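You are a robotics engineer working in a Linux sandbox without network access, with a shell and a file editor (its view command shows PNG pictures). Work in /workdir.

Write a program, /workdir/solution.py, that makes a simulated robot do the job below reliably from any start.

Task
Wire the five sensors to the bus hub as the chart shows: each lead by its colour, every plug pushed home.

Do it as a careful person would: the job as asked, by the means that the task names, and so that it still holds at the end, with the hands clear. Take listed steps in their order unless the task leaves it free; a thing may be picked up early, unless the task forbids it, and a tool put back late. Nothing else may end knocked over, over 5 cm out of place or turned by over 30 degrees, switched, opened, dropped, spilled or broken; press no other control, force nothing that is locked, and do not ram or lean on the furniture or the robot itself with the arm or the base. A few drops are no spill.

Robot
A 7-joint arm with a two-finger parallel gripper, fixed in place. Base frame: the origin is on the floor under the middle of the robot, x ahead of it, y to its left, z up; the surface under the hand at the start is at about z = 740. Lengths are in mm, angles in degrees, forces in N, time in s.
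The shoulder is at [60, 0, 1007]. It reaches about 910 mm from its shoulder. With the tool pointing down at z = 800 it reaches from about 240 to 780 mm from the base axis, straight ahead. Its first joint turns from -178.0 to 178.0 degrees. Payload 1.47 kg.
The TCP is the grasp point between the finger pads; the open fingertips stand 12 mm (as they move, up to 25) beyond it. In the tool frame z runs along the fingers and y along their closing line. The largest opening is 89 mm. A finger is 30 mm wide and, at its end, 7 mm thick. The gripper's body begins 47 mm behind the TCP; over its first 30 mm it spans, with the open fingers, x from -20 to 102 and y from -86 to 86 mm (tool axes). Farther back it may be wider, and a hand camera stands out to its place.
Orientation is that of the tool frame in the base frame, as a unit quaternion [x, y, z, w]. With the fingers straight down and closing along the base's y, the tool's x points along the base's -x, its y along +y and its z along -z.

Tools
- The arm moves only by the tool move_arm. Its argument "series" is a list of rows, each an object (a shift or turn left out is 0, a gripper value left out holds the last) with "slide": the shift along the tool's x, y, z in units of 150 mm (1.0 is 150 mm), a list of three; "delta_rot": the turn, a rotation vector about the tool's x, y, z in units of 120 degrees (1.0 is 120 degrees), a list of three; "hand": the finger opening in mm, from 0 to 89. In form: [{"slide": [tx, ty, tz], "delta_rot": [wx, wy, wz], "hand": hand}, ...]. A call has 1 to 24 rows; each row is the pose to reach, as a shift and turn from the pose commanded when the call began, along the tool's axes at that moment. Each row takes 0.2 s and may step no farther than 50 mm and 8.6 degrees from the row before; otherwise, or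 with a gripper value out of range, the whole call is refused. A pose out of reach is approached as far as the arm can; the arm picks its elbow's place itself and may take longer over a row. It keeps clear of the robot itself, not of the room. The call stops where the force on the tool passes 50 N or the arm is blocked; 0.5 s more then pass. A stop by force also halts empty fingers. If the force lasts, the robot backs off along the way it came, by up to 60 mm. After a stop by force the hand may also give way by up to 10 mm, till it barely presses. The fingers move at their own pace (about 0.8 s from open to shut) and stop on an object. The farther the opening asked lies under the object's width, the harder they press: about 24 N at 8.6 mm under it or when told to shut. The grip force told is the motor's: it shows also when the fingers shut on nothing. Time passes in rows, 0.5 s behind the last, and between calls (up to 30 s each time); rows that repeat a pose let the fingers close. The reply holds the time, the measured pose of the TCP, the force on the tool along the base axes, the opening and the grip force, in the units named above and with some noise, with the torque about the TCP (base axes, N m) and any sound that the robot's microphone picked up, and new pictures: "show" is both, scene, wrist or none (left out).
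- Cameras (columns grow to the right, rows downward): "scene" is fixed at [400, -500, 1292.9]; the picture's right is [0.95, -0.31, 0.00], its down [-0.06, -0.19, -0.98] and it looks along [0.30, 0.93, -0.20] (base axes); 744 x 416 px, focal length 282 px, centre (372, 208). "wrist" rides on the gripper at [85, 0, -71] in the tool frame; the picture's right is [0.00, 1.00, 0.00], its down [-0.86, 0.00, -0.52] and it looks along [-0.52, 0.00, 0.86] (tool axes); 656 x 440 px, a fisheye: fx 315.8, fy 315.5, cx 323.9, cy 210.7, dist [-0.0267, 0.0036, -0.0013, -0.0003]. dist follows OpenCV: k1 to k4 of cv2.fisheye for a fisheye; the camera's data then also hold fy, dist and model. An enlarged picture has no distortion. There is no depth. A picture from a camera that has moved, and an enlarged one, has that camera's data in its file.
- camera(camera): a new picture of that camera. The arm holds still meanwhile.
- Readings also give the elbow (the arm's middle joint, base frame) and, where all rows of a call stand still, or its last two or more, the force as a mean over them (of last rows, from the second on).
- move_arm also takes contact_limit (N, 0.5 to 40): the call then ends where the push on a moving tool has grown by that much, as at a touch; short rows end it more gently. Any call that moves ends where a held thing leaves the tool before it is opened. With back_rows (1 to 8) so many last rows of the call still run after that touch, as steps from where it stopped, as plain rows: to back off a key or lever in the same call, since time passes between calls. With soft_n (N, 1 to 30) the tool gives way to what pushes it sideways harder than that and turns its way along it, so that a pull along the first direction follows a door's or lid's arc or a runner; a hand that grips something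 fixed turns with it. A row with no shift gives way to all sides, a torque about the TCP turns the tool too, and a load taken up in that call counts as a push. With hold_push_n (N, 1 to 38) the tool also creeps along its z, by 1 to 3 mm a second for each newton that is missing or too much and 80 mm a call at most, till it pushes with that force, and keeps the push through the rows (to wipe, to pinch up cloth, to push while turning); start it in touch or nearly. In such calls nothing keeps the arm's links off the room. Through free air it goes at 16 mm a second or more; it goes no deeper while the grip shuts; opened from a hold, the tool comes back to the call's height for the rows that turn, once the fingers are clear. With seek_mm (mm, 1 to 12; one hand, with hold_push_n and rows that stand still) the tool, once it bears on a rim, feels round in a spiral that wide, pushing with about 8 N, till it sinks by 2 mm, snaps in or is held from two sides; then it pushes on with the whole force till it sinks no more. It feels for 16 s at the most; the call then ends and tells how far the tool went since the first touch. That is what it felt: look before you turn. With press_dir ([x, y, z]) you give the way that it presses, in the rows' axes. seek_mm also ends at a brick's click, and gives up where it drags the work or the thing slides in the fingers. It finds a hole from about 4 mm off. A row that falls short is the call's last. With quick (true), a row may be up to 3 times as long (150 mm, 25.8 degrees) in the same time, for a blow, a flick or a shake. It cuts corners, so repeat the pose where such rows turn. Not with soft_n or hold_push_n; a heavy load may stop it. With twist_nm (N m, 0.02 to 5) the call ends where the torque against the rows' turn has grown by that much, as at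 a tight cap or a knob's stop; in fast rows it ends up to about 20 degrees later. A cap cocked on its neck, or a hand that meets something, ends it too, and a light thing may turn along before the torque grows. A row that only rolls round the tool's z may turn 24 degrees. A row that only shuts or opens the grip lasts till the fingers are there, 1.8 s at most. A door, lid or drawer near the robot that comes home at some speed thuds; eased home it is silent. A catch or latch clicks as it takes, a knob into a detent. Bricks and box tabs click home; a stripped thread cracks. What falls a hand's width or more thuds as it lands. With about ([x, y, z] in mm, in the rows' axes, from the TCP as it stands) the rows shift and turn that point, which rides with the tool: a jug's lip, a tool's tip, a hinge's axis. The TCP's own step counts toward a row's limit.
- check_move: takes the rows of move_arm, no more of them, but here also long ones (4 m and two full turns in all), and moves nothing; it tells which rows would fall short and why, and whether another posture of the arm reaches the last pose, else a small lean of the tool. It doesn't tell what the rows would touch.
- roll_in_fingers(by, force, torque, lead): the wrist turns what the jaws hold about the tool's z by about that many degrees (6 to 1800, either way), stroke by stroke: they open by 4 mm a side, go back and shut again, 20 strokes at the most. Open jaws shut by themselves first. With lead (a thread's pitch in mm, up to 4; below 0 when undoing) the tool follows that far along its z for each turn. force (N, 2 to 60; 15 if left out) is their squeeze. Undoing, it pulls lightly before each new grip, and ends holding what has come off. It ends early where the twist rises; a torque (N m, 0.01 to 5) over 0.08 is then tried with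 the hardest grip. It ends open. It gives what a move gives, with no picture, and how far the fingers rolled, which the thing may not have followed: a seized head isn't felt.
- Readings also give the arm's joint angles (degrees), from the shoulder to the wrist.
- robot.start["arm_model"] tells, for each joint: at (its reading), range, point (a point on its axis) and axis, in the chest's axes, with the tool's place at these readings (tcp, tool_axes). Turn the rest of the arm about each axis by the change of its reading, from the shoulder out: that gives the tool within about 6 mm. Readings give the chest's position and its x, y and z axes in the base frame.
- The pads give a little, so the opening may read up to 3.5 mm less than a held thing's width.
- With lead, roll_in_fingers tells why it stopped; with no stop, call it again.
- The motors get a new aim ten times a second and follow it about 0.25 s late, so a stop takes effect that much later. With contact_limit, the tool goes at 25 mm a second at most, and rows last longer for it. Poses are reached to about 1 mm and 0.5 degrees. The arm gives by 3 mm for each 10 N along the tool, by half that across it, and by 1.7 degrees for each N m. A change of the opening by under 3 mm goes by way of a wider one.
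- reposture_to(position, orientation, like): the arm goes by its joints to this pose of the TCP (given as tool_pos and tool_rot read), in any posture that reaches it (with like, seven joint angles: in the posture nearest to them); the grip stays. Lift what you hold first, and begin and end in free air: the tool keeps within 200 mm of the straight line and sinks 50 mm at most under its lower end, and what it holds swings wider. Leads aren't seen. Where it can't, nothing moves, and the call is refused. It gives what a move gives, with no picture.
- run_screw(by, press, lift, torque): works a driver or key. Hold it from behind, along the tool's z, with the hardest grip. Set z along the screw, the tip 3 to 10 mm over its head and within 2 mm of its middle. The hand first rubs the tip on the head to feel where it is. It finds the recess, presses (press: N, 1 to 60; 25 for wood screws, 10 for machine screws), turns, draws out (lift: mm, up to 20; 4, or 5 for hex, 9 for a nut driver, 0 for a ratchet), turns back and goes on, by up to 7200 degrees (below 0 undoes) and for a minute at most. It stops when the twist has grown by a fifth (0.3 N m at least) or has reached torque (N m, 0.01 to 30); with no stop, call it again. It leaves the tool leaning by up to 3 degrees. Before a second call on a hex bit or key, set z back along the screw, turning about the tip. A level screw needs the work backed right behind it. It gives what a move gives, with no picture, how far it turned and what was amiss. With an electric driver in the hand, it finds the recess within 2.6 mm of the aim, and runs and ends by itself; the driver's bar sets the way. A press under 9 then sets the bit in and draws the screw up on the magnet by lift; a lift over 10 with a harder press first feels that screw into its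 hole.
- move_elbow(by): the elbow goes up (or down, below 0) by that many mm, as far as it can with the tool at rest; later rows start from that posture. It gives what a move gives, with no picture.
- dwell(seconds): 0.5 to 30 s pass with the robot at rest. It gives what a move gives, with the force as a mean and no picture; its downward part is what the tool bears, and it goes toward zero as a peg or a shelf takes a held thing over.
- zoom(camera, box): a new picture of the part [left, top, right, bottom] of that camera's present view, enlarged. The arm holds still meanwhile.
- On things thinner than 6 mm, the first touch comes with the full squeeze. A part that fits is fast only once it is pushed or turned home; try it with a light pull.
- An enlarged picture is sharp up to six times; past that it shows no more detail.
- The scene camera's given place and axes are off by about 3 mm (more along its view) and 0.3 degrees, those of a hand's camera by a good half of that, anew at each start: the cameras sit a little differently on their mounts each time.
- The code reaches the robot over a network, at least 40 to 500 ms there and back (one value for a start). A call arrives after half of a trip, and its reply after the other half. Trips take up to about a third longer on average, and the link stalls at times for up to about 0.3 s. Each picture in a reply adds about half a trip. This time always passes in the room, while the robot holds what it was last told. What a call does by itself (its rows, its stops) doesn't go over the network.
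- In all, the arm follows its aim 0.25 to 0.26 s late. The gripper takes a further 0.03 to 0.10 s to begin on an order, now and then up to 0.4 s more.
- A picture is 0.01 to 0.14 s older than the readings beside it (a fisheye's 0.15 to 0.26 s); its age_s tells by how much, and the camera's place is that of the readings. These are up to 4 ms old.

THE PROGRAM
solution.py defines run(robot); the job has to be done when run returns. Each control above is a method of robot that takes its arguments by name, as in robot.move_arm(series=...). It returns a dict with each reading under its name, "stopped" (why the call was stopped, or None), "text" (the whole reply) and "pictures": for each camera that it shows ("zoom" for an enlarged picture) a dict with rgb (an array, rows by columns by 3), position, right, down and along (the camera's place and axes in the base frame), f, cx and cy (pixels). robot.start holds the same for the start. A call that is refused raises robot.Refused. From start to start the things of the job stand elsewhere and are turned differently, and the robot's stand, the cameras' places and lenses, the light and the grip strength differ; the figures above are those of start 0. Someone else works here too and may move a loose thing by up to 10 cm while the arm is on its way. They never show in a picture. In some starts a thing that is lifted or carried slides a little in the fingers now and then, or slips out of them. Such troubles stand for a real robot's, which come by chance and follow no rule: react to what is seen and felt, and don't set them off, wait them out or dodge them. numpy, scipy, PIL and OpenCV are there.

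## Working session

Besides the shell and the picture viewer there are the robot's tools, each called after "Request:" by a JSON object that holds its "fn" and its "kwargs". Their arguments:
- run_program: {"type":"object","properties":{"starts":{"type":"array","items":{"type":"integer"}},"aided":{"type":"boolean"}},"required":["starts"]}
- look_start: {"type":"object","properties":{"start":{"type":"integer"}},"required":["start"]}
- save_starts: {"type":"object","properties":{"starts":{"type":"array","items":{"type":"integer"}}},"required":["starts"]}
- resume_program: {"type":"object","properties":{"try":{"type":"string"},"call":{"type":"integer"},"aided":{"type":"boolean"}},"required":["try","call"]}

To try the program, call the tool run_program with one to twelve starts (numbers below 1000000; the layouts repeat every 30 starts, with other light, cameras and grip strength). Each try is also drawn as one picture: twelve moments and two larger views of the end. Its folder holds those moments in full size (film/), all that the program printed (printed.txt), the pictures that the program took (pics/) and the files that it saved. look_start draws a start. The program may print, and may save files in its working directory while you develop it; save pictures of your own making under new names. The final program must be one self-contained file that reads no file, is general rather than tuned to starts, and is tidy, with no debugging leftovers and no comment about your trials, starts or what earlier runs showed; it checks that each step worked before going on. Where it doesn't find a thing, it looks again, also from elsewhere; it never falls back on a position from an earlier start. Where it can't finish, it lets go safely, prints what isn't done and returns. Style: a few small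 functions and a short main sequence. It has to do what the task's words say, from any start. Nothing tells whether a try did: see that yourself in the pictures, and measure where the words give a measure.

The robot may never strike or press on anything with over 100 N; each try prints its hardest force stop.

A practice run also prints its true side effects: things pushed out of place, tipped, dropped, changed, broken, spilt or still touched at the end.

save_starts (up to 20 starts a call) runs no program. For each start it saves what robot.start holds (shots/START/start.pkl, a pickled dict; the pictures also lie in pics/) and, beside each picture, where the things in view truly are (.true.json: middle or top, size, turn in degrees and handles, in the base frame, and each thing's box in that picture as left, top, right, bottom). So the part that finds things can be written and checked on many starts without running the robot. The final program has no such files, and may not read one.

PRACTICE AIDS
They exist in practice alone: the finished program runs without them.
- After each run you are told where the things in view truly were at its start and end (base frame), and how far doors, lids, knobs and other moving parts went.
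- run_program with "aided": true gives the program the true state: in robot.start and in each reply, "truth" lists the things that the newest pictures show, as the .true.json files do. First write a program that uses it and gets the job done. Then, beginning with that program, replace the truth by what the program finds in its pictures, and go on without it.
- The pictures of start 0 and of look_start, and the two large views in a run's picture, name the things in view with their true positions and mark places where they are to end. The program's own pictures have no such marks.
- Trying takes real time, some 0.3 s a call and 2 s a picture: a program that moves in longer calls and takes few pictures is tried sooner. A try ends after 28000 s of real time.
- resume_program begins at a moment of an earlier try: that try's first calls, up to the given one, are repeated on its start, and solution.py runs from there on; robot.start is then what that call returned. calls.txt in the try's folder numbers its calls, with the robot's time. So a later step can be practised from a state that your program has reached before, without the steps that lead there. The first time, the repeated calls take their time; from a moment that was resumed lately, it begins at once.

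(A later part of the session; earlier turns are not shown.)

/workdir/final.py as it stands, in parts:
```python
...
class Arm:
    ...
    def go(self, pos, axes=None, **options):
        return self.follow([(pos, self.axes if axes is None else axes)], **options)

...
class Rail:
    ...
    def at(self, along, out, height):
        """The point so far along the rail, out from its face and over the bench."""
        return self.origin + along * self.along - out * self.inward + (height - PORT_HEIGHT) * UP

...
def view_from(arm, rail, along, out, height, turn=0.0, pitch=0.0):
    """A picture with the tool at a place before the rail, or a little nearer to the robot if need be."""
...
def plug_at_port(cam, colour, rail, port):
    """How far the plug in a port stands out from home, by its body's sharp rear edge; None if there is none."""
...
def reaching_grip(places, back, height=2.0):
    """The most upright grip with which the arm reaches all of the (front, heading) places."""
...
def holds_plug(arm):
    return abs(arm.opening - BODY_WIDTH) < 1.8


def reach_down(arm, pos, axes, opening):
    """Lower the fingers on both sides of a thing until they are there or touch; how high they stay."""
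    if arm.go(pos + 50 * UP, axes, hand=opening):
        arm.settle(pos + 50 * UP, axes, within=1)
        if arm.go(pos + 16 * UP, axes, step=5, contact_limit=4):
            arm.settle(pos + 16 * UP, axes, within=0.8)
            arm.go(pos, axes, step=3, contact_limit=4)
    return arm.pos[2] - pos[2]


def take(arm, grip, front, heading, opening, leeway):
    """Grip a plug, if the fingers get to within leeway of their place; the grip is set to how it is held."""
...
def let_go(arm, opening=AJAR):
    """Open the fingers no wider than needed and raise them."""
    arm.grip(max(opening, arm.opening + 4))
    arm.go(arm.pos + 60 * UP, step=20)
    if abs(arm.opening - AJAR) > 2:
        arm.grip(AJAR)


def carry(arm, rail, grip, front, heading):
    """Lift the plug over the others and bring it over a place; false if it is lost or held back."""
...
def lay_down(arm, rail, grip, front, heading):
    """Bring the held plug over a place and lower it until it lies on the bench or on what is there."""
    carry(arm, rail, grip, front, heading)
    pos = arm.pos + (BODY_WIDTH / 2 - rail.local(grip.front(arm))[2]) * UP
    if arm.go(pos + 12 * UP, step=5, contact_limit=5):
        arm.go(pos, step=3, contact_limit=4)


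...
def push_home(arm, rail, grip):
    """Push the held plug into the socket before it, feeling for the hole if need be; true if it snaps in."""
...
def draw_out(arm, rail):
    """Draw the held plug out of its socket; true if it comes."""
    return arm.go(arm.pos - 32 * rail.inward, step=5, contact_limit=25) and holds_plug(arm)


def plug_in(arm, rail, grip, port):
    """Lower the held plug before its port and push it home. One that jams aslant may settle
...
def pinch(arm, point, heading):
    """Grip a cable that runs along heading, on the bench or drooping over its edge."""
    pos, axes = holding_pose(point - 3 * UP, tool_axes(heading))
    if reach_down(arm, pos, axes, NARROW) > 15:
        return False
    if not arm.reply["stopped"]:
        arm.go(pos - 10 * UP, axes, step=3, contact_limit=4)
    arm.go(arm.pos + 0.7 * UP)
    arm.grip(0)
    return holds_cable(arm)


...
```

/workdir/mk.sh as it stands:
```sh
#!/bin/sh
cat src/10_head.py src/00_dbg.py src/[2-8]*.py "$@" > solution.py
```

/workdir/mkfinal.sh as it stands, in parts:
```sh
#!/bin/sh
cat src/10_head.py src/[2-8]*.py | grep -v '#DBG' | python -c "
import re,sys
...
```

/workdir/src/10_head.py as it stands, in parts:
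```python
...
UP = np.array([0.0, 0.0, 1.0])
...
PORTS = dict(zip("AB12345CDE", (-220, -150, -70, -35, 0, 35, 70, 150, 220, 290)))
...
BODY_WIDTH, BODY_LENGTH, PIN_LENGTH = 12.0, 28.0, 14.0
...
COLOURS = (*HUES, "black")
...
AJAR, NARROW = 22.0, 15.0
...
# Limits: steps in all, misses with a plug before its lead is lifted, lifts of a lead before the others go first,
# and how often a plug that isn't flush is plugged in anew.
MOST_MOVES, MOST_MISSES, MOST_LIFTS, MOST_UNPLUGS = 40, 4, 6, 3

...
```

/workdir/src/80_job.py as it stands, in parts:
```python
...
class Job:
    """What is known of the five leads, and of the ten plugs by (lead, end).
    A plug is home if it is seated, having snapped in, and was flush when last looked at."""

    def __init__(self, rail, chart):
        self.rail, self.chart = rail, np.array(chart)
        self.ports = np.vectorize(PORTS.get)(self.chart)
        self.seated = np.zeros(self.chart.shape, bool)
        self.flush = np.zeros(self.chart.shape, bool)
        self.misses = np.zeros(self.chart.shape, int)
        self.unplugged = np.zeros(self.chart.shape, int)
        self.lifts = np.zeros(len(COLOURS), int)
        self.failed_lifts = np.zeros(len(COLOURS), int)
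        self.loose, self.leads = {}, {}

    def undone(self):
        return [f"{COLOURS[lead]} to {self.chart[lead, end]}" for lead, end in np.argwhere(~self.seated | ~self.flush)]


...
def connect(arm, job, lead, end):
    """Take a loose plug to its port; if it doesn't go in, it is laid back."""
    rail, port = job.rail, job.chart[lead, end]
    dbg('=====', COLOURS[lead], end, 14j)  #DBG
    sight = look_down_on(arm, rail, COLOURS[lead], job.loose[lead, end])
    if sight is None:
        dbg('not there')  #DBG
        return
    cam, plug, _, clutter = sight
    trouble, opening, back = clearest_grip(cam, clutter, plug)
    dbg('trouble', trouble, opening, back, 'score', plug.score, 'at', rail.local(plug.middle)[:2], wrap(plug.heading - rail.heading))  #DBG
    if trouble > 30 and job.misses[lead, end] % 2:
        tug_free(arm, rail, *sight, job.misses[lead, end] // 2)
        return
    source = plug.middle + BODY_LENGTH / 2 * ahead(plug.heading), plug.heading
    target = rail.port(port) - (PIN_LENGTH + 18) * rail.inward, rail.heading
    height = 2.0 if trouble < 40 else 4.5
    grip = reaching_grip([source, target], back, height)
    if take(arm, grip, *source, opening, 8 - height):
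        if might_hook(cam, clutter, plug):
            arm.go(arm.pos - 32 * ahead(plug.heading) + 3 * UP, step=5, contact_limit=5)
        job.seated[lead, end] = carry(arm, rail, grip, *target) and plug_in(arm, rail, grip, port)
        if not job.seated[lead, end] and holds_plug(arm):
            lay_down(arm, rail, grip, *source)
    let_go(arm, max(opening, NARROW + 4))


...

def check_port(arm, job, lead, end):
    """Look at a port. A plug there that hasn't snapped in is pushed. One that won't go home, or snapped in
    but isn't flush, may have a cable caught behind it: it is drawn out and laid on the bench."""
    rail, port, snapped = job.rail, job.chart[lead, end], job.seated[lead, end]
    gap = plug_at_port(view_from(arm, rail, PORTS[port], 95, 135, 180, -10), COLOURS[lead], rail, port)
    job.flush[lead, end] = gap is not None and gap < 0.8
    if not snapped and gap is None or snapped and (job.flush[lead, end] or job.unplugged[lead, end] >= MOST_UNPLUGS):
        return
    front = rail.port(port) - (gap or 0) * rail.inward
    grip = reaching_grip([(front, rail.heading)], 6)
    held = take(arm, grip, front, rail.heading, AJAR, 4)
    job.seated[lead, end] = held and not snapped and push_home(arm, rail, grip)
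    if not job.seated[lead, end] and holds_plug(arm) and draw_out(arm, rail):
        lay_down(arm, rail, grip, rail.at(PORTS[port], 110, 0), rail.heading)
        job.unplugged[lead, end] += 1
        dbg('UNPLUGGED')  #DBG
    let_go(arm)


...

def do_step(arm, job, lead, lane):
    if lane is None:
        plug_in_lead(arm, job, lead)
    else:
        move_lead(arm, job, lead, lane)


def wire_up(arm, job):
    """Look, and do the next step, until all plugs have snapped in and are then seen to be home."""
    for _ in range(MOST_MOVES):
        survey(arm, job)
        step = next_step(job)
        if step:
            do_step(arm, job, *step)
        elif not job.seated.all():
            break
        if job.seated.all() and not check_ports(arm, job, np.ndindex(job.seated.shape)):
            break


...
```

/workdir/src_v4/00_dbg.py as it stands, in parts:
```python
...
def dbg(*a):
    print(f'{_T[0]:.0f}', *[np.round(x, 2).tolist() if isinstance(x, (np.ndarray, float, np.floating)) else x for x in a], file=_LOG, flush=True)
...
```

```bash
cd /workdir && python lg.py 029_4 029_20 029_16 029_46 029_18 | sed 's/ | [0-9]* plan [0-9. ]*//g'; for s in 4 20; do echo == $s; grep -n -B14 -A8 'passed\|force on the tool pass\|too hard\|exceed' runs/029_start$s/log.txt | cut -c1-250 | head -60; done
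```

```text
029_start4  #6 rail [442.45,456.27,772.41,44.99,0.5,-0.0,-0.21,0.16,0.07,0.04] 56 56 rms 0.16 #12| 71 bluL>-265,315 #13 5 [-152,326] 14b(-153+326j)^ dn3.5 pinch 2.8 4.09 #17| 162 redL>-112,315 #18 20 [42,335] 32b(38+336j)^ dn3.5 pinch 3.0 3.39 #22| 254 blaL>42,315 #23 3 [-6,239] -3b(-8+239j)^ dn3.5 pinch 3.0 3.29 #27| 346 redL #28 @[-142,112]-10^ snap #29 B:-0.8 #30 | 398 redR #31 @[-47,115]-21^ snap #32 1:-0.8 #36| 459 greL>-112,315 #37 10 [135,257] 11b(130+258j)^ dn3.5 pinch 2.7 4.59 #41| 552 blaR #42 @[76,124]4^ snap #43 C:-0.5 #44 | 607 blaL #45 @[5,114]34^ snap #46 5:-0.2 #50#52 FAULT under black blind | 719 yelL #53 @[85,95]54 T26/22/11 HOOK64^ seek snap #54 2:7.8 <POP>^ UNPLUGGED #59 2:99.0(sc0.00,-0.0) #60 D:99.0(sc0.00,0.0)| 840 yelL>233,315 #61 2 [135,251] 16b(136+252j)^ dn3.3 pinch 2.5 4.29 #65#67 | 942 yelL #68 @[176,124]-6^ snap #69 2:-0.5 #70 | 996 yelR #71 @[262,109]-63^ snap #72 D:-0.0 #76| 1060 bluL>310,315 #77 0 [-271,319] -8b(-271+319j)^ dn3.5 pinch 3.2 3.39 #81| 1168 greL>-265,315 #82 2 [-121,318] -19b(-121+318j)^ dn3.4 pinch 3.3 3.29 #86#88^ FAULT under yellow blind | 1312 greR #89 @[-39,96]-46 T109/17/3 HOOK59^ s1 12 seek NOSNAP^ seek NOSNAP NOSNAP #97 A:99.0(sc0.00,0.0) #98 3:2.2^ dn4.1| 1445 greL>-265,315 #99 85 [-160,182] -31b(-116+200j)^ dn3.5 pinch 3.1 4.39 <FORCE> carried False #104 A:99.0(sc0.00,0.0) #105 3:3.0 dn1.5 shut 12.9^ seek NOSNAP1^ UNPLUGGED| 1567 greL>-265,315 #106 67 [-120,104] 77b(-134+79j)^ dn3.5 pinch 3.0 4.39 #110| 1654 greL>-265,315 #111 3 [-168,242] 92b(-170+241j)^ dn3.5 pinch 3.0 3.29 #117| 1759 greL>-265,315 #118 3 [-248,325] 30b(-248+323j)^ dn3.3 pinch 2.6 3.19 #122#124 | 1859 greR #125 @[-230,122]-11^ snap #126 3:-0.2 #128 | 1917 greL #129 @[-284,184]52^ s1 12 seek NOSNAP4^ seek NOSNAP^ seek NOSNAP^ #134 A:99.0(sc0.00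,0.0) | 2068 greL #135 @[-277,187]54^ s1 12 seek NOSNAP3^ snap #136 A:-0.5 #140#142 | 2159 bluL #143 @[252,124]-2^ snap #144 4:-0.8 #145 | 2216 bluR #146 @[342,114]-67^ snap #147 E:-1.0 #148 B:-0.8 #149 1:-0.8 #150 2:-0.2 #151 D:-0.2 #152 A:-0.8 #153 3:-0.2(sc0.78,-0.0) #154 4:-0.8 #155 E:-0.8 #156 5:-0.8 #157 C:-1.0(sc0.84,0.5)
029_start20  #6 rail [583.78,159.19,772.75,0.03,0.82,-0.53,0.68,0.04,0.14,0.0] 55 55 rms 0.19 #15| 62 greL>-265,315 #16 76 [220,201] 107b(201+246j)^ dn3.0 pinch 3.0 3.05 #23| 177 yelL>310,315 #24 2 [124,210] -31b(124+209j)^ dn3.0 pinch 2.5 4.05 #31| 273 blaR #32 @[49,70]-10^ s1 11 seek snap #33 C:-0.5 #34 | 323 blaL #35 @[6,58]20^ snap #36 5:-0.5 #43| 389 redL>-35,315 #44 33 [-86,229] 20b(-107+230j)^ dn3.0 pinch 3.3 3.45 #50| 477 bluL>157,315 #51 8 [-125,327] 11b(-128+330j) <FORCE> dn3.0 pinch 2.5 4.05 #57| 572 redL #58 @[-69,110]-5^ snap #59 B:-0.5 #60 | 622 redR #61 @[35,136]-50^ snap #62 1:-0.5 #68#70 FAULT under red blind | 727 greR #71 @[-85,97]-33 T42/17/11 HOOK61^ snap #72 3:-0.2 #74 | 775 greL #75 @[-262,97]49 dn1.3^ snap #76 A:-0.5 #80| 825 bluL>-265,315 #81 50 [126,308] -67b(154+325j)^ dn3.0 pinch 3.4 2.85 #85| 921 yelL>233,315 #86 42 [285,308] -65b(309+322j)^ dn3.1 pinch 2.4 3.75 #90#92^ FAULT under green blind | 1041 yelL #93 @[7,96]47 HOOK64^^ snap #94 2:-0.5 #95 | 1081 yelR #96 @[231,100]-48^ s1 11 seek snap #97 D:-0.2 #101| 1134 bluL>310,315 #102 3 [-234,313] 34b(-236+313j)^ dn3.0 pinch 3.2 4.05 #106#108^ FAULT under black blind | 1273 bluL #109 @[88,95]51 T32/17/11 HOOK51^ s1 13 seek NOSNAP5^ snap #110 4:2.8^ dn6.8 #118 4:-0.8(sc0.84,0.0)^ dn6.5 #119 E:99.0(sc0.00,0.0)| 1377 bluL>310,315 #120 6 [143,200] 2b(139+201j)^ dn3.0 pinch 2.8 4.05^ carried False #128 4:0.5^ dn6.1 #129 E:99.0(sc0.00,0.0)| 1464 bluL>310,315 #130 22 [123,203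] -24b(138+205j)^ dn3.0 pinch 2.9 4.15^ carried False #138 4:-0.2 dn-1.7^ seek NOSNAP^ #139 E:99.0(sc0.00,0.0)| 1575 bluL>310,315 #140 28 [121,208] -11b(140+210j)^ dn3.1 pinch 3.4 3.15^ carried False #145 4:6.0^ <SLIP> seek NOSNAP <POP> <SLIP> <SLIP> UNPLUGGED #146 E:99.0(sc0.00,0.0)| 1668 bluL>310,315 #147 18 [139,224] 9b(136+213j)^ dn3.0 pinch 3.0 3.45 #151| 1753 bluL #152 @[267,116]-14 dn-1.3^ snap #153 4:-1.0 #154 | 1805 bluR #155 @[351,115]-69^ s1 10 seek snap #156 E:-0.5 #157 B:-0.8 #158 1:-1.2 #159 2:-0.2 #160 D:-0.2 #161 A:-0.2 #162 3:-0.0 #163 4:-1.0 #164 E:-0.8 #165 5:-1.0 #166 C:-0.5
029_start16  #6 rail [476.32,490.84,771.56,44.94,-1.14,0.97,1.71,-0.0,0.08,-0.16] 48 48 rms 0.18 #15| 66 bluL>-265,315 #16 7 [-136,319] 7b(-134+317j)^ dn4.2 pinch 2.2 5.34 #23| 158 redL #24 @[-133,73]-1^ snap #25 B:-0.5 #26 | 204 redR #27 @[-85,73]-3^ snap #28 1:-0.8 #35| 262 greL>-112,315 #36 9 [165,348] 24b(164+352j)^ dn4.1 pinch 2.6 5.14 #43| 362 blaR #44 @[67,120]3^^ snap #45 C:-1.0 #46 | 409 blaL #47 @[18,113]42^ snap #48 5:-1.0 #52#54 FAULT under black blind | 503 yelL #55 @[90,96]51 T37/17/11 HOOK46^ s1 11 seek NOSNAP2^ seek NOSNAP^ seek NOSNAP-4^ #60 2:99.0(sc0.00,0.0) #61 D:99.0(sc0.00,0.0)| 622 yelL>233,315 #62 5 [200,287] 20b(200+288j)^ dn4.3 pinch 3.0 4.24 #69#71 | 726 yelL #72 @[189,115]-6^ snap #73 2:-0.5 #74 | 772 yelR #75 @[277,122]-72^ snap #76 D:-0.5 #83| 839 bluL>310,315 #84 2 [-265,322] -5b(-264+321j)^ dn4.1 pinch 2.2 5.24 #88| 940 greL>-265,315 #89 3 [-127,318] -18b(-126+318j)^ dn4.3 pinch 2.9 4.04 #95#97^ FAULT under yellow blind | 1071 greR #98 @[-36,96]-47 T51/17/3 HOOK72^^ seek NOSNAP1^ <SLIP> seek NOSNAP-4 #106 A:99.0(sc0.00,-0.0) #107 3:2.2^ snap1 #111 | 1192 greL #112 @[-316,122]69^ snap #113 A:-0.2 #117#119 | 1255 bluL #120 @[256,119]-3^ snap #121 4:1.2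 <POP> UNPLUGGED #126 4:99.0(sc0.00,-0.0) #127 E:99.0(sc0.00,0.0)| 1348 bluL>310,315 #128 0 [188,270] 16b(188+270j)^ dn4.2 pinch 2.9 5.34 #132#134 | 1438 bluL #135 @[257,124]-5^ snap #136 4:1.2 <POP>^ UNPLUGGED #141 4:99.0(sc0.00,-0.0) #142 E:99.0(sc0.00,0.0)| 1528 bluL>310,315 #143 5 [185,275] 17b(182+276j)^ dn4.2 pinch 2.3 5.24 #147#149 | 1615 bluL #150 @[260,120]-5^ snap #151 4:1.0 <POP> UNPLUGGED #156 4:99.0(sc0.00,-0.0) #157 E:99.0(sc0.00,0.0)| 1707 bluL>310,315 #158 2 [187,272] 15b(186+272j)^ dn4.2 pinch 2.9 4.54 #162#164 | 1794 bluL #165 @[256,118]-4^ s1 11 seek NOSNAP^ snap #166 4:1.0 #167 | 1851 bluR #168 @[341,113]-67^ snap #169 E:-1.2 #170 B:-0.8 #171 1:-0.5 #172 2:-0.2 #173 D:-0.8 #174 A:-0.5 #175 3:1.8 dn1.3 <POP> UNPLUGGED #176 4:1.5 #177 E:-1.2 #178 5:-1.0(sc0.80,0.0) #179 C:-1.2 #185 3:99.0(sc0.00,0.0) | 1971 greR #186 @[1,127]-42 T76/17/3 TUG [118,69,13,20,26,37,85,161,206,242,273,322] [-32,164,6]^ dn4.1 pinch 2.9 5.24^ #191 3:99.0(sc0.00,0.0) | 2013 greR #192 @[-9,151]-52 T186/17/3^ snap1 #193 3:1.5 dn1.4 <POP>^ UNPLUGGED #198 3:99.0(sc0.00,0.0) | 2101 greR #199 @[2,123]-40 T80/17/3 TUG [187,159,109,68,24,30,48,92,162,198,236,324] [4,190,6]^ dn7.5 pinch 2.1 8.54 #204 3:99.0(sc0.00,0.0) | 2147 greL>-110,315 #205 1 [-201,239] -37b(-201+239j)^ dn4.0 pinch 2.8 5.34^ carried False #213 3:99.0(sc0.00,0.0) | 2217 greR #214 @[4,199]-70 T39/17/11^ snap #215 3:0.2 #216 B:-0.8 #217 1:-1.0 #218 2:-0.2 #219 D:-0.2 #220 A:0.2 #221 3:-0.0 #222 4:1.0 #223 E:-1.2 #224 5:-0.8(sc0.79,-0.5) #225 C:-0.8
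029_start46  #6 rail [478.32,491.52,771.87,45.0,1.49,-0.23,2.98,0.18,-0.22,-0.07] 56 56 rms 0.22 #12| 57 bluL>-265,315 #13 4 [-136,318] 8b(-136+318j)^ dn4.0 pinch 2.7 3.93 #17| 136 redL #18 @[-133,73]-1 dn1.3^ snap #19 B:-1.0 #20 | 182 redR #21 @[-85,73]-1^ s1 11 seek snap #22 1:-0.5 #26| 238 greL>-112,315 #27 4 [167,346] 31b(169+347j)^ dn3.8 pinch 2.4 4.73 #31| 324 blaR #32 @[67,119]3^ s1 12 seek snap #33 C:-0.8 #34 | 370 blaL #35 @[19,114]40^ s1 13 seek snap #36 5:-0.8 #40#42 dn1.2^ FAULT under black blind | 468 yelL #43 @[91,96]51 T29/22/11 HOOK44^^ snap2 #44 2:0.8 #45 | 511 yelR #46 @[232,84]-56^ snap #47 D:-0.5 #51| 563 bluL>310,315 #52 3 [-270,324] -4b(-268+324j)^ dn4.0 pinch 2.5 5.03 #56| 661 greL>-265,315 #57 0 [-125,315] -20b(-125+315j)^ dn3.8 pinch 3.1 3.83 #61#63 FAULT under yellow blind | 784 greR #64 @[-34,96]-45 HOOK66^^ seek NOSNAP2^ seek NOSNAP^ seek NOSNAP^ #69 A:99.0(sc0.00,0.0) #70 3:99.0(sc0.00,0.0)| 918 greL>-265,315 #71 1 [-158,276] -2b(-158+277j)^ dn3.8 pinch 3.1 3.73 #77#79 | 1012 greR #80 @[-216,117]10^ s1 11 seek snap #81 3:1.5 <POP> UNPLUGGED #86 A:99.0(sc0.00,0.0) #87 3:99.0(sc0.00,0.0)| 1112 greL>-265,315 #88 4 [-149,271] -15b(-152+270j)^ dn4.0 pinch 3.3 4.03 #94#96 | 1209 greR #97 @[-217,121]9^ s1 11 seek NOSNAP^ seek NOSNAP^ seek NOSNAP^ #102 A:99.0(sc0.00,0.0) #103 3:99.0(sc0.00,0.0)| 1344 greR #104 @[-215,123]16^^ seek NOSNAP2^ seek NOSNAP^ seek NOSNAP^ #109 A:99.0(sc0.00,0.0) #110 3:99.0(sc0.00,0.0)| 1497 greR #111 @[-214,125]24^ snap #112 3:-0.5 #114 | 1550 greL #115 @[-269,123]58^ s1 8^ snap #116 A:-0.5 #120#122 FAULT under black blind | 1644 bluL #123 @[91,97]50 T20/22/7 HOOK49^ s1 14 seek NOSNAP5^ snap #124 4:-0.8 #125 | 1697 bluR #126 @[341,106]-65^ snap #127 E:-1.0 #128 B:-1.0 #129 1:-0.8 #130 2:0.5 #131 D:-0.5 #132 A:-1.0 #133 3:1.8(sc0.83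,-0.5) <POP>^^ UNPLUGGED #134 4:-0.8 #135 E:-0.8 #136 5:-0.5 #137 C:-0.8 #142 3:99.0(sc0.45,-8.0) | 1800 greR #143 @[-4,34]-23 T77/17/3^^ #148 3:99.0(sc0.44,-7.5) | 1852 greR #149 @[-3,34]-26 T87/17/3 TUG [217,169,107,21,24,30,46,72,117,188,253,336] [15,98,6]^ dn3.9 pinch 2.8 4.83 #154 3:99.0(sc0.00,0.0) | 1895 greL>-110,315 #155 3 [-152,227] -28b(-154+226j)^ dn3.9 pinch 3.0 4.83 #162 | 1970 greR #163 @[76,104]-61 T269/17/3 sc0.81^ dn10.2 #171 3:99.0(sc0.00,0.0) | 2015 greR #172 @[77,104]-63 T264/17/3 sc0.81 TUG [141,119,18,18,24,30,49,78,114,150,174,232] [32,127,6]^ dn4.0 pinch 2.7 4.03 #177 3:99.0(sc0.00,0.0) | 2059 greR #178 @[25,130]-64^ s1 12 seek snap #179 3:-1.2 #180 B:-0.8 #181 1:-0.2 #182 2:1.8 shut 12.7 <POP>^ UNPLUGGED #183 D:-0.8 #184 A:-0.5 #185 3:-1.0 #186 4:-1.2 #187 E:-0.8 #188 5:-0.5 #189 C:-0.8 #197 2:99.0(sc0.00,0.0) | 2188 yelL>92,315 #198 48 [3,119] 166b(-25+121j)^ dn3.9 pinch 2.9 4.63 #202 | 2261 yelL #203 not there #211 2:99.0(sc0.00,0.0) | 2301 yelL #212 not there #217 2:99.0(sc0.00,0.0) | 2331 yelL #218 not there #223 2:99.0(sc0.00,0.0) | 2358 yelL #224 not there #232 2:99.0(sc0.00,0.0) | 2398 yelL>92,315 #233 43 [119,114] -165b(94+127j)^ dn4.0 pinch 2.2 4.93 #237 | 2468 yelL #238 not there #243 2:99.0(sc0.00,0.0) | 2493 yelL #244 not there #249 2:99.0(sc0.00,0.0) | 2516 yelL #250 not there #258 2:99.0(sc0.00,0.0) | 2550 yelL>92,315 #259 12 [71,237] -41b(66+238j)^ dn4.1 pinch 0.0 3.83 #264 2:99.0(sc0.00,0.0) | 2593 yelL #265 not there #273 2:99.0(sc0.00,0.0) | 2627 yelL>92,315 #274 29 [87,244] -1b(68+241j)^ dn3.8 pinch 1.5 4.73 #282 2:99.0(sc0.00,0.0) | 2678 yelL>92,315 #283 69 [64,229] -56b(69+241j)^ dn6.8 pinch 1.9 7.33 #284 <POP> <THUD> #291 2:99.0(sc0.00,0.0) | 2763 yelL>92,315 #300 2:99.0(sc0.00,0.0) | 2800 yelL>92,315 #309 2:99.0(sc0.00,0.0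) | 2836 yelL>92,315 #318 2:99.0(sc0.00,0.0) | 2874 yelL>92,315 #327 2:99.0(sc0.00,0.0) | 2913 yelL>92,315 #336 2:99.0(sc0.00,0.0) | 2950 yelL>92,315 #337
029_start18  #6 rail [405.64,492.48,772.22,45.03,-0.25,-0.08,2.18,0.14,-0.01,-0.06] 53 53 rms 0.17 #12| 64 redL #13 @[-97,117]-20^^ snap #14 B:-0.8 #15 | 110 redR #16 @[-51,131]-35 T29/22/3 HOOK16^ s1 12 seek snap #17 1:-0.8 #21| 177 bluL>-112,315 #22 4 [-319,263] -29b(-319+265j)^ dn3.5 pinch 2.4 4.68 #26| 264 greL>-265,315 #27 21 [2,368] -5b(-1+369j) <REACH> <SHORT> dn8.0 <REACH> <SHORT> pinch 0.0 9.08 #31| 306 greL>-265,315 #32 30 [-6,366] -26b(4+370j) pinch 2.4 -9.32 #36| 400 blaR #37 @[122,38]-3^ snap #38 C:-0.8 #39 | 446 blaL #40 @[74,37]1^ s1 12 seek snap #41 5:-1.0 #45| 503 yelL>233,315 #46 10 [382,262] 27b(383+262j)^ dn3.5 pinch 2.6 4.58 #50#52 FAULT under black blind | 632 yelL #53 @[79,101]32 T59/17/3^ s1 13 seek snap #54 2:-1.0 #55 | 681 yelR #56 @[272,112]-68^^ snap #57 D:-0.5 #61| 736 bluL>310,315 #62 25 [-123,320] -21b(-127+336j)^ dn3.7 pinch 2.6 4.68 #66#68 FAULT under yellow blind | 877 greR #69 @[-37,97]-48 T51/17/3 HOOK74^ s1 12 seek NOSNAP3^ seek NOSNAP2^ seek NOSNAP <SLIP>^ #74 A:99.0(sc0.00,-0.0) #75 3:99.0(sc0.00,-0.0)| 1001 greL>-265,315 #76 2 [-131,244] 1b(-131+245j)^ dn3.5 pinch 3.1 4.48 #80#82 | 1097 greR #83 @[-209,120]5^ s1 13 seek snap #84 3:-0.8 #86 | 1150 greL #87 @[-277,122]64^ snap #88 A:-1.2 #92#94^ dn-1.5^ FAULT under black blind | 1250 bluL #95 @[71,93]46 T44/17/11 HOOK93^ snap #96 4:0.5 #97 | 1294 bluR #98 @[325,91]-59 T17/22/3^^ snap #99 E:-0.8 #100 B:-0.8 #101 1:-1.0 #102 2:-0.2 #103 D:-0.5 #104 A:-1.0 #105 3:4.2 <POP>^ UNPLUGGED #106 4:2.0(sc0.80,1.5) <POP>^^ UNPLUGGED #107 E:-0.8 #108 5:-0.2 #109 C:-0.8 #113 | 1440 greR #114 @[20,137]-48 T160/17/3^ s1 13 seek snap #115 3:-0.5 #119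 | 1503 bluL #120 @[32,77]50 T226/17/3^ dn7.2 #125 4:99.0(sc0.00,-0.0) | 1546 bluL #126 @[33,77]50 T204/17/3 TUG [258,234,317,290,241,183,77,81,106,129,141,218] [100,75,6]^ dn3.4 pinch 2.9 4.38 #131 4:99.0(sc0.00,-0.0) | 1591 bluL #132 @[107,78]45 T139/17/3^ dn2.3^ snap #133 4:-0.8 #134 B:-1.0 #135 1:-0.8 #136 2:0.0 #137 D:-0.5 #138 A:-1.0 #139 3:-0.5 #140 4:-1.0 #141 E:-0.8 #142 5:-0.5 #143 C:-1.0
== 4
759-1445 ===== green 0 (-265+315j)
760-      . 1452.4 [157.9, 430.2, 854.6] F [0.0, 0.9, 1.0] o 22.4 q [74, 7, 8, 128, -16, 50, 121] 
761-      . 1453.8 [158.4, 430.3, 854.7] F [0.2, -0.2, -0.1] o 22.4 q [74, 7, 8, 128, -16, 50, 121] 
762-1454 pic 99 fisheye
763-1454 spot at 85 [-160.0, 182.0] -31 bend (-116+200j)
764-      . 1456.4 [200.7, 440.0, 875.0] F [0.2, -0.1, 0.2] o 22.4 q [87, 6, -15, 127, 2, 48, 147] 
765-      . 1457.9 [200.8, 440.5, 812.3] F [0.6, 0.3, 0.3] o 14.9 q [86, 13, -13, 130, 5, 38, 145] 
766-      . 1460.4 [200.6, 439.3, 777.0] F [0.1, 0.5, 0.5] o 14.9 q [85, 18, -12, 130, 6, 32, 144] 
767-      . 1461.8 [200.4, 440.6, 778.2] F [-0.6, -0.4, -0.5] o 14.9 q [84, 18, -12, 130, 7, 33, 143] 
768-      . 1464.0 [200.6, 440.9, 765.4] F [-0.1, -0.8, 0.1] o 14.9 q [84, 20, -11, 130, 8, 31, 142] ['stopped in row 7: the force on the tool changed by as much as was asked; the commanded pose now lies on the ro']
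769-1464 down [-0.03, 0.75, 3.49]
770-      . 1465.3 [200.6, 440.9, 765.4] F [-0.5, 0.0, 0.2] o 14.9 q [84, 20, -11, 130, 8, 31, 142] 
771-      . 1467.0 [200.8, 440.9, 766.3] F [-0.0, 0.1, 0.0] o 3.1 q [84, 19, -11, 130, 8, 31, 142] 
772-1467 pinch 3.1 4.39
773:      . 1477.4 [244.6, 474.0, 981.8] F [-0.2, -1.2, -2.4] o 0.0 q [81, 8, -13, 104, 2, 69, 144] ['stops so far: 1, the hardest at 323 N', 'stopped in row 7: the force on the tool passed its limit at 323 N (the readings are from after the stop); t
774-1477 carried False
775-      . 1479.0 [244.1, 475.4, 984.0] F [-0.0, -0.4, 0.0] o 14.7 q [81, 7, -13, 105, 2, 68, 144] ['stops so far: 1, the hardest at 323 N']
776-      . 1480.9 [244.2, 475.9, 1043.7] F [-0.5, -0.4, 0.1] o 14.7 q [80, 6, -12, 97, 1, 77, 144] ['stops so far: 1, the hardest at 323 N']
777-      . 1482.5 [244.5, 474.7, 1043.6] F [-0.0, -0.0, -0.2] o 21.8 q [80, 6, -12, 97, 1, 77, 144] ['stops so far: 1, the hardest at 323 N']
778-      . 1486.9 [463.6, 223.0, 1000.5] F [0.9, 0.9, -0.9] o 21.8 q [28, -6, 0, 120, 2, 62, -17] ['stops so far: 1, the hardest at 323 N']
779-      . 1488.3 [463.8, 223.0, 1000.7] F [-0.2, 0.1, -0.3] o 21.8 q [28, -6, 0, 120, 2, 62, -17] ['stops so far: 1, the hardest at 323 N']
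780-1488 pic 100 fisheye
781-      . 1491.9 [259.0, 427.7, 1000.0] F [-0.1, -0.3, -0.2] o 21.8 q [60, -4, 6, 117, -2, 62, 21] ['stops so far: 1, the hardest at 323 N']
== 20
280-474 pic 49 fisheye
281-      . 476.0 [382.7, 429.4, 1000.9] F [0.3, 0.4, -0.7] o 22.1 q [46, 9, 9, 102, -5, 66, 36] 
282-      . 477.2 [383.7, 428.8, 1000.9] F [-0.2, -0.2, -0.0] o 22.1 q [46, 9, 9, 102, -5, 66, 36] 
283-477 pic 50 fisheye
284-477 SEEN 6 red(-71,112,-4|0.92) red(35,146,-10|0.94) yel(266,120,-7|0.95) yel(362,123,4|0.93) gre(-267,110,3|0.91) gre(-176,193,-16|0.85) blu(-170,122,8|0.91) blu(-122,117,7|0.93)
285-477 plan 6.3 8 blu>157(1.4) red(0.7) gre(0.3) blu>-265(1.1) yel>233(1.5) yel(0.3) blu>310(1.0) blu(0.1)
286-477 ===== blue 0 (156.66666666666669+315j)
287-      . 485.2 [202.9, 332.1, 855.5] F [-0.1, 0.8, 0.0] o 22.1 q [70, -7, 2, 144, -14, 49, 124] 
288-      . 486.3 [202.8, 332.1, 855.5] F [-0.2, 0.1, 0.1] o 22.1 q [70, -7, 2, 144, -14, 49, 124] 
289-486 pic 51 fisheye
290-486 spot at 8 [-125.0, 327.0] 11 bend (-128+330j)
291-      . 488.8 [256.8, 283.8, 875.4] F [0.8, -0.3, 0.6] o 22.1 q [18, -20, 37, 150, 17, 48, 121] 
292-      . 490.0 [256.8, 284.0, 812.2] F [0.0, 0.6, 0.5] o 14.7 q [14, -9, 42, 153, 10, 34, 127] 
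293-      . 492.3 [256.0, 283.9, 778.0] F [1.1, 0.1, -1.0] o 14.7 q [12, 0, 43, 155, 1, 25, 133] 
294:      . 494.4 [256.2, 283.6, 765.2] F [0.0, -0.1, 0.5] o 14.7 q [12, 3, 42, 155, -6, 23, 139] ['stops so far: 1, the hardest at 50 N', 'stopped in row 7: the force on the tool passed its limit at 50 N (the readings are from after the stop); the c
295-494 down [-0.33, -0.12, 2.95]
296-      . 495.4 [256.3, 283.3, 766.3] F [-0.7, 0.3, -0.4] o 14.7 q [12, 3, 42, 155, -6, 23, 138] ['stops so far: 1, the hardest at 50 N']
297-      . 496.9 [256.3, 283.3, 766.3] F [0.0, 0.0, -0.1] o 2.5 q [12, 3, 42, 155, -6, 23, 138] ['stops so far: 1, the hardest at 50 N']
298-497 pinch 2.5 4.05
299-      . 512.0 [382.2, 295.1, 1086.5] F [0.3, 0.1, -0.5] o 2.5 q [8, -9, 31, 106, 5, 82, 117] ['stops so far: 1, the hardest at 50 N']
300-      . 524.9 [453.3, 5.4, 1080.7] F [-1.0, -0.2, 0.6] o 2.5 q [-6, -17, 6, 116, 2, 81, 89] ['stops so far: 1, the hardest at 50 N']
301-525 carried True
302-      . 545.0 [266.3, -0.5, 774.3] F [0.0, -0.2, -0.6] o 2.5 q [-8, -30, 14, 181, 14, 28, 82] ['stops so far: 1, the hardest at 50 N']
```

```bash
cd /workdir && python - <<'E'
p='src/80_job.py'; s=open(p).read()
s=s.replace('''    A plug is home if it is seated, having snapped in, and was flush when last looked at."""''','''    A plug is seated if it is in its socket at all, and home if it snapped in and has been flush since."""''')
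s=s.replace("self.flush = ","self.home = ").replace("self.unplugged = ","self.redone = ").replace("~self.seated | ~self.flush","~self.home")
s=s.replace('''        job.seated[lead, end] = carry(arm, rail, grip, *target) and plug_in(arm, rail, grip, port)
        if not job.seated[lead, end] and holds_plug(arm):
            lay_down(arm, rail, grip, *source)
''','''        if carry(arm, rail, grip, *target) and plug_in(arm, rail, grip, port):
            job.seated[lead, end] = job.home[lead, end] = True
        elif holds_plug(arm):
            lay_down(arm, rail, grip, *source)
''')
a=s.index('def check_port('); b=s.index('def do_step(')
s=s[:a]+'''def redo_plug(arm, job, lead, end, gap, snapped):
    """Push a plug home that is in its socket but hasn't snapped in. One that won't go, or snapped in
    but isn't flush, may have a cable caught behind it: it is drawn out and laid on the bench."""
    rail, port = job.rail, job.chart[lead, end]
    front = rail.port(port) - gap * rail.inward
    grip = reaching_grip([(front, rail.heading)], 6)
    if take(arm, grip, front, rail.heading, AJAR, 4) and not snapped and push_home(arm, rail, grip):
        job.home[lead, end] = True
    elif holds_plug(arm) and draw_out(arm, rail):
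        lay_down(arm, rail, grip, rail.at(PORTS[port], 110, 0), rail.heading)
        job.seated[lead, end] = False
        dbg('UNPLUGGED')  #DBG
    elif arm.opening < BODY_WIDTH / 2:
        job.seated[lead, end] = False
    let_go(arm)


def check_port(arm, job, lead, end):
    """Look at a port, and see to a plug there that isn't home; true if one had to be seen to."""
    rail, port, snapped = job.rail, job.chart[lead, end], job.home[lead, end]
    gap = plug_at_port(view_from(arm, rail, PORTS[port], 95, 135, 180, -10), COLOURS[lead], rail, port)
    job.seated[lead, end] |= gap is not None
    job.home[lead, end] &= gap is not None and gap < 0.8
    if job.home[lead, end] or not job.seated[lead, end] or job.redone[lead, end] >= MOST_REDOS:
        return False
    job.redone[lead, end] += 1
    redo_plug(arm, job, lead, end, gap or 0, snapped)
    return True


def check_ports(arm, job, keys):
    """Check all of these ports; true if a plug had to be seen to."""
    return any([check_port(arm, job, *key) for key in keys])


'''+s[b:]
s=s.replace('''"""Look, and do the next step, until all plugs have snapped in and are then seen to be home."""''','''"""Look, and do the next step, until all plugs are in and a last round shows nothing more to see to."""''')
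open(p,'w').write(s)
p='src/10_head.py'; s=open(p).read()
s=s.replace("# and how often a plug that isn't flush is plugged in anew.","# and attempts at a plug that is in its socket but not home.").replace("MOST_UNPLUGS = 40, 4, 6, 3","MOST_REDOS = 40, 4, 6, 4")
open(p,'w').write(s)
p='src/70_hand.py'; s=open(p).read()
s=s.replace("            arm.go(pos, axes, step=3, contact_limit=4)","            arm.go(pos, axes, step=1.5, contact_limit=4)")
open(p,'w').write(s)
p='src/75_lift.py'; s=open(p).read()
s=s.replace("arm.go(pos - 10 * UP, axes, step=3, contact_limit=4)","arm.go(pos - 10 * UP, axes, step=1.5, contact_limit=4)")
open(p,'w').write(s)
E
cat src/80_job.py | sed -n 60,200p; ./mkfinal.sh final.py; python lint.py final.py
```

```text
        plugs = [job.rail.place(plug.middle) for key, plug in job.loose.items() if key[0] == lead]
        plugs += list(job.ports[lead, job.seated[lead]] + 1j * BODY_LENGTH)
        if plugs or shown.any():
            job.leads[lead] = find_lead(shown, plugs)


def connect(arm, job, lead, end):
    """Take a loose plug to its port; if it doesn't go in, it is laid back."""
    rail, port = job.rail, job.chart[lead, end]
    dbg('=====', COLOURS[lead], end, 14j)  #DBG
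    sight = look_down_on(arm, rail, COLOURS[lead], job.loose[lead, end])
    if sight is None:
        dbg('not there')  #DBG
        return
    cam, plug, _, clutter = sight
    trouble, opening, back = clearest_grip(cam, clutter, plug)
    dbg('trouble', trouble, opening, back, 'score', plug.score, 'at', rail.local(plug.middle)[:2], wrap(plug.heading - rail.heading))  #DBG
    if trouble > 30 and job.misses[lead, end] % 2:
        tug_free(arm, rail, *sight, job.misses[lead, end] // 2)
        return
    source = plug.middle + BODY_LENGTH / 2 * ahead(plug.heading), plug.heading
    target = rail.port(port) - (PIN_LENGTH + 18) * rail.inward, rail.heading
    height = 2.0 if trouble < 40 else 4.5
    grip = reaching_grip([source, target], back, height)
    if take(arm, grip, *source, opening, 8 - height):
        if might_hook(cam, clutter, plug):
            arm.go(arm.pos - 32 * ahead(plug.heading) + 3 * UP, step=5, contact_limit=5)
        if carry(arm, rail, grip, *target) and plug_in(arm, rail, grip, port):
            job.seated[lead, end] = job.home[lead, end] = True
        elif holds_plug(arm):
            lay_down(arm, rail, grip, *source)
    let_go(arm, max(opening, NARROW + 4))


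def plug_in_lead(arm, job, lead):
    """Both plugs of a lead, first the one on the side to which the lead has to go."""
    ends = np.flatnonzero(~job.seated[lead])
    rightmost_first = job.ports[lead].mean() > job.leads[lead].plugs.real.mean()
    for count, end in enumerate(ends[::-1] if rightmost_first else ends):
        if count:
            find_plugs(arm, job, [lead], 1)
        if (lead, end) in job.loose:
            connect(arm, job, lead, end)
        if job.seated[lead, end]:
            check_port(arm, job, lead, end)
        if not job.seated[lead, end]:
            print(f"The {COLOURS[lead]} plug for port {job.chart[lead, end]} didn't go in at this attempt.")
            job.misses[lead, end] += 1
            break


def move_lead(arm, job, lead, lane):
    """Lift a lead into a lane; less high if it is plugged in at one end."""
    dbg('=====', COLOURS[lead], 0, complex(lane, 315))  #DBG
    spot = find_grip(arm, job.rail, lead, job.leads[lead], job.failed_lifts[lead])
    size = 0.6 if job.seated[lead].any() else 1.0
    job.lifts[lead] += 1
    if spot and lift_into_lane(arm, job.rail, job.leads[lead], *spot, lane, size):
        job.misses[lead], job.failed_lifts[lead] = 0, 0
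    else:
        print(f"The {COLOURS[lead]} lead didn't get to its lane at this attempt.")
        job.failed_lifts[lead] += 1


def redo_plug(arm, job, lead, end, gap, snapped):
    """Push a plug home that is in its socket but hasn't snapped in. One that won't go, or snapped in
    but isn't flush, may have a cable caught behind it: it is drawn out and laid on the bench."""
    rail, port = job.rail, job.chart[lead, end]
    front = rail.port(port) - gap * rail.inward
    grip = reaching_grip([(front, rail.heading)], 6)
    if take(arm, grip, front, rail.heading, AJAR, 4) and not snapped and push_home(arm, rail, grip):
        job.home[lead, end] = True
    elif holds_plug(arm) and draw_out(arm, rail):
        lay_down(arm, rail, grip, rail.at(PORTS[port], 110, 0), rail.heading)
        job.seated[lead, end] = False
        dbg('UNPLUGGED')  #DBG
    elif arm.opening < BODY_WIDTH / 2:
        job.seated[lead, end] = False
    let_go(arm)


def check_port(arm, job, lead, end):
    """Look at a port, and see to a plug there that isn't home; true if one had to be seen to."""
    rail, port, snapped = job.rail, job.chart[lead, end], job.home[lead, end]
    gap = plug_at_port(view_from(arm, rail, PORTS[port], 95, 135, 180, -10), COLOURS[lead], rail, port)
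    job.seated[lead, end] |= gap is not None
    job.home[lead, end] &= gap is not None and gap < 0.8
    if job.home[lead, end] or not job.seated[lead, end] or job.redone[lead, end] >= MOST_REDOS:
        return False
    job.redone[lead, end] += 1
    redo_plug(arm, job, lead, end, gap or 0, snapped)
    return True


def check_ports(arm, job, keys):
    """Check all of these ports; true if a plug had to be seen to."""
    return any([check_port(arm, job, *key) for key in keys])


def do_step(arm, job, lead, lane):
    if lane is None:
        plug_in_lead(arm, job, lead)
    else:
        move_lead(arm, job, lead, lane)


def wire_up(arm, job):
    """Look, and do the next step, until all plugs are in and a last round shows nothing more to see to."""
    for _ in range(MOST_MOVES):
        survey(arm, job)
        step = next_step(job)
        if step:
            do_step(arm, job, *step)
        elif not job.seated.all():
            break
        if job.seated.all() and not check_ports(arm, job, np.ndindex(job.seated.shape)):
            break


def run(robot):
    robot = Spy(robot)  #DBG
    arm = Arm(robot)
    rail = find_rail(arm)
    arm.dbg_rail = rail and (rail.origin, rail.heading)  #DBG
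    chart = rail and read_chart(arm, rail)
    if not chart:
        print("Not done: no lead is plugged in, as the", "chart can't be read." if rail else "rail isn't found.")
        return
    job = Job(rail, chart)
    arm.grip(AJAR)
    wire_up(arm, job)
    arm.go(arm.pos + 80 * UP)
    print("Not done: " + ", ".join(job.undone()) if job.undone() else "All ten plugs are home.")
unused top ['run']
Arm unused [] set()
Rail unused [] set()
Grip unused [] set()
Job unused [] set()
top_view unused {'layer'}
99 functions; longest [(23, 'spot_rail'), (24, 'loose_plugs'), (25, 'find_plugs'), (25, 'step_costs'), (26, 'lift_into_lane'), (27, 'fit_rail')]
```

```bash
cd /workdir && ./mk.sh ex11.py && python -c "import solution"
```

```text
(no output)
```

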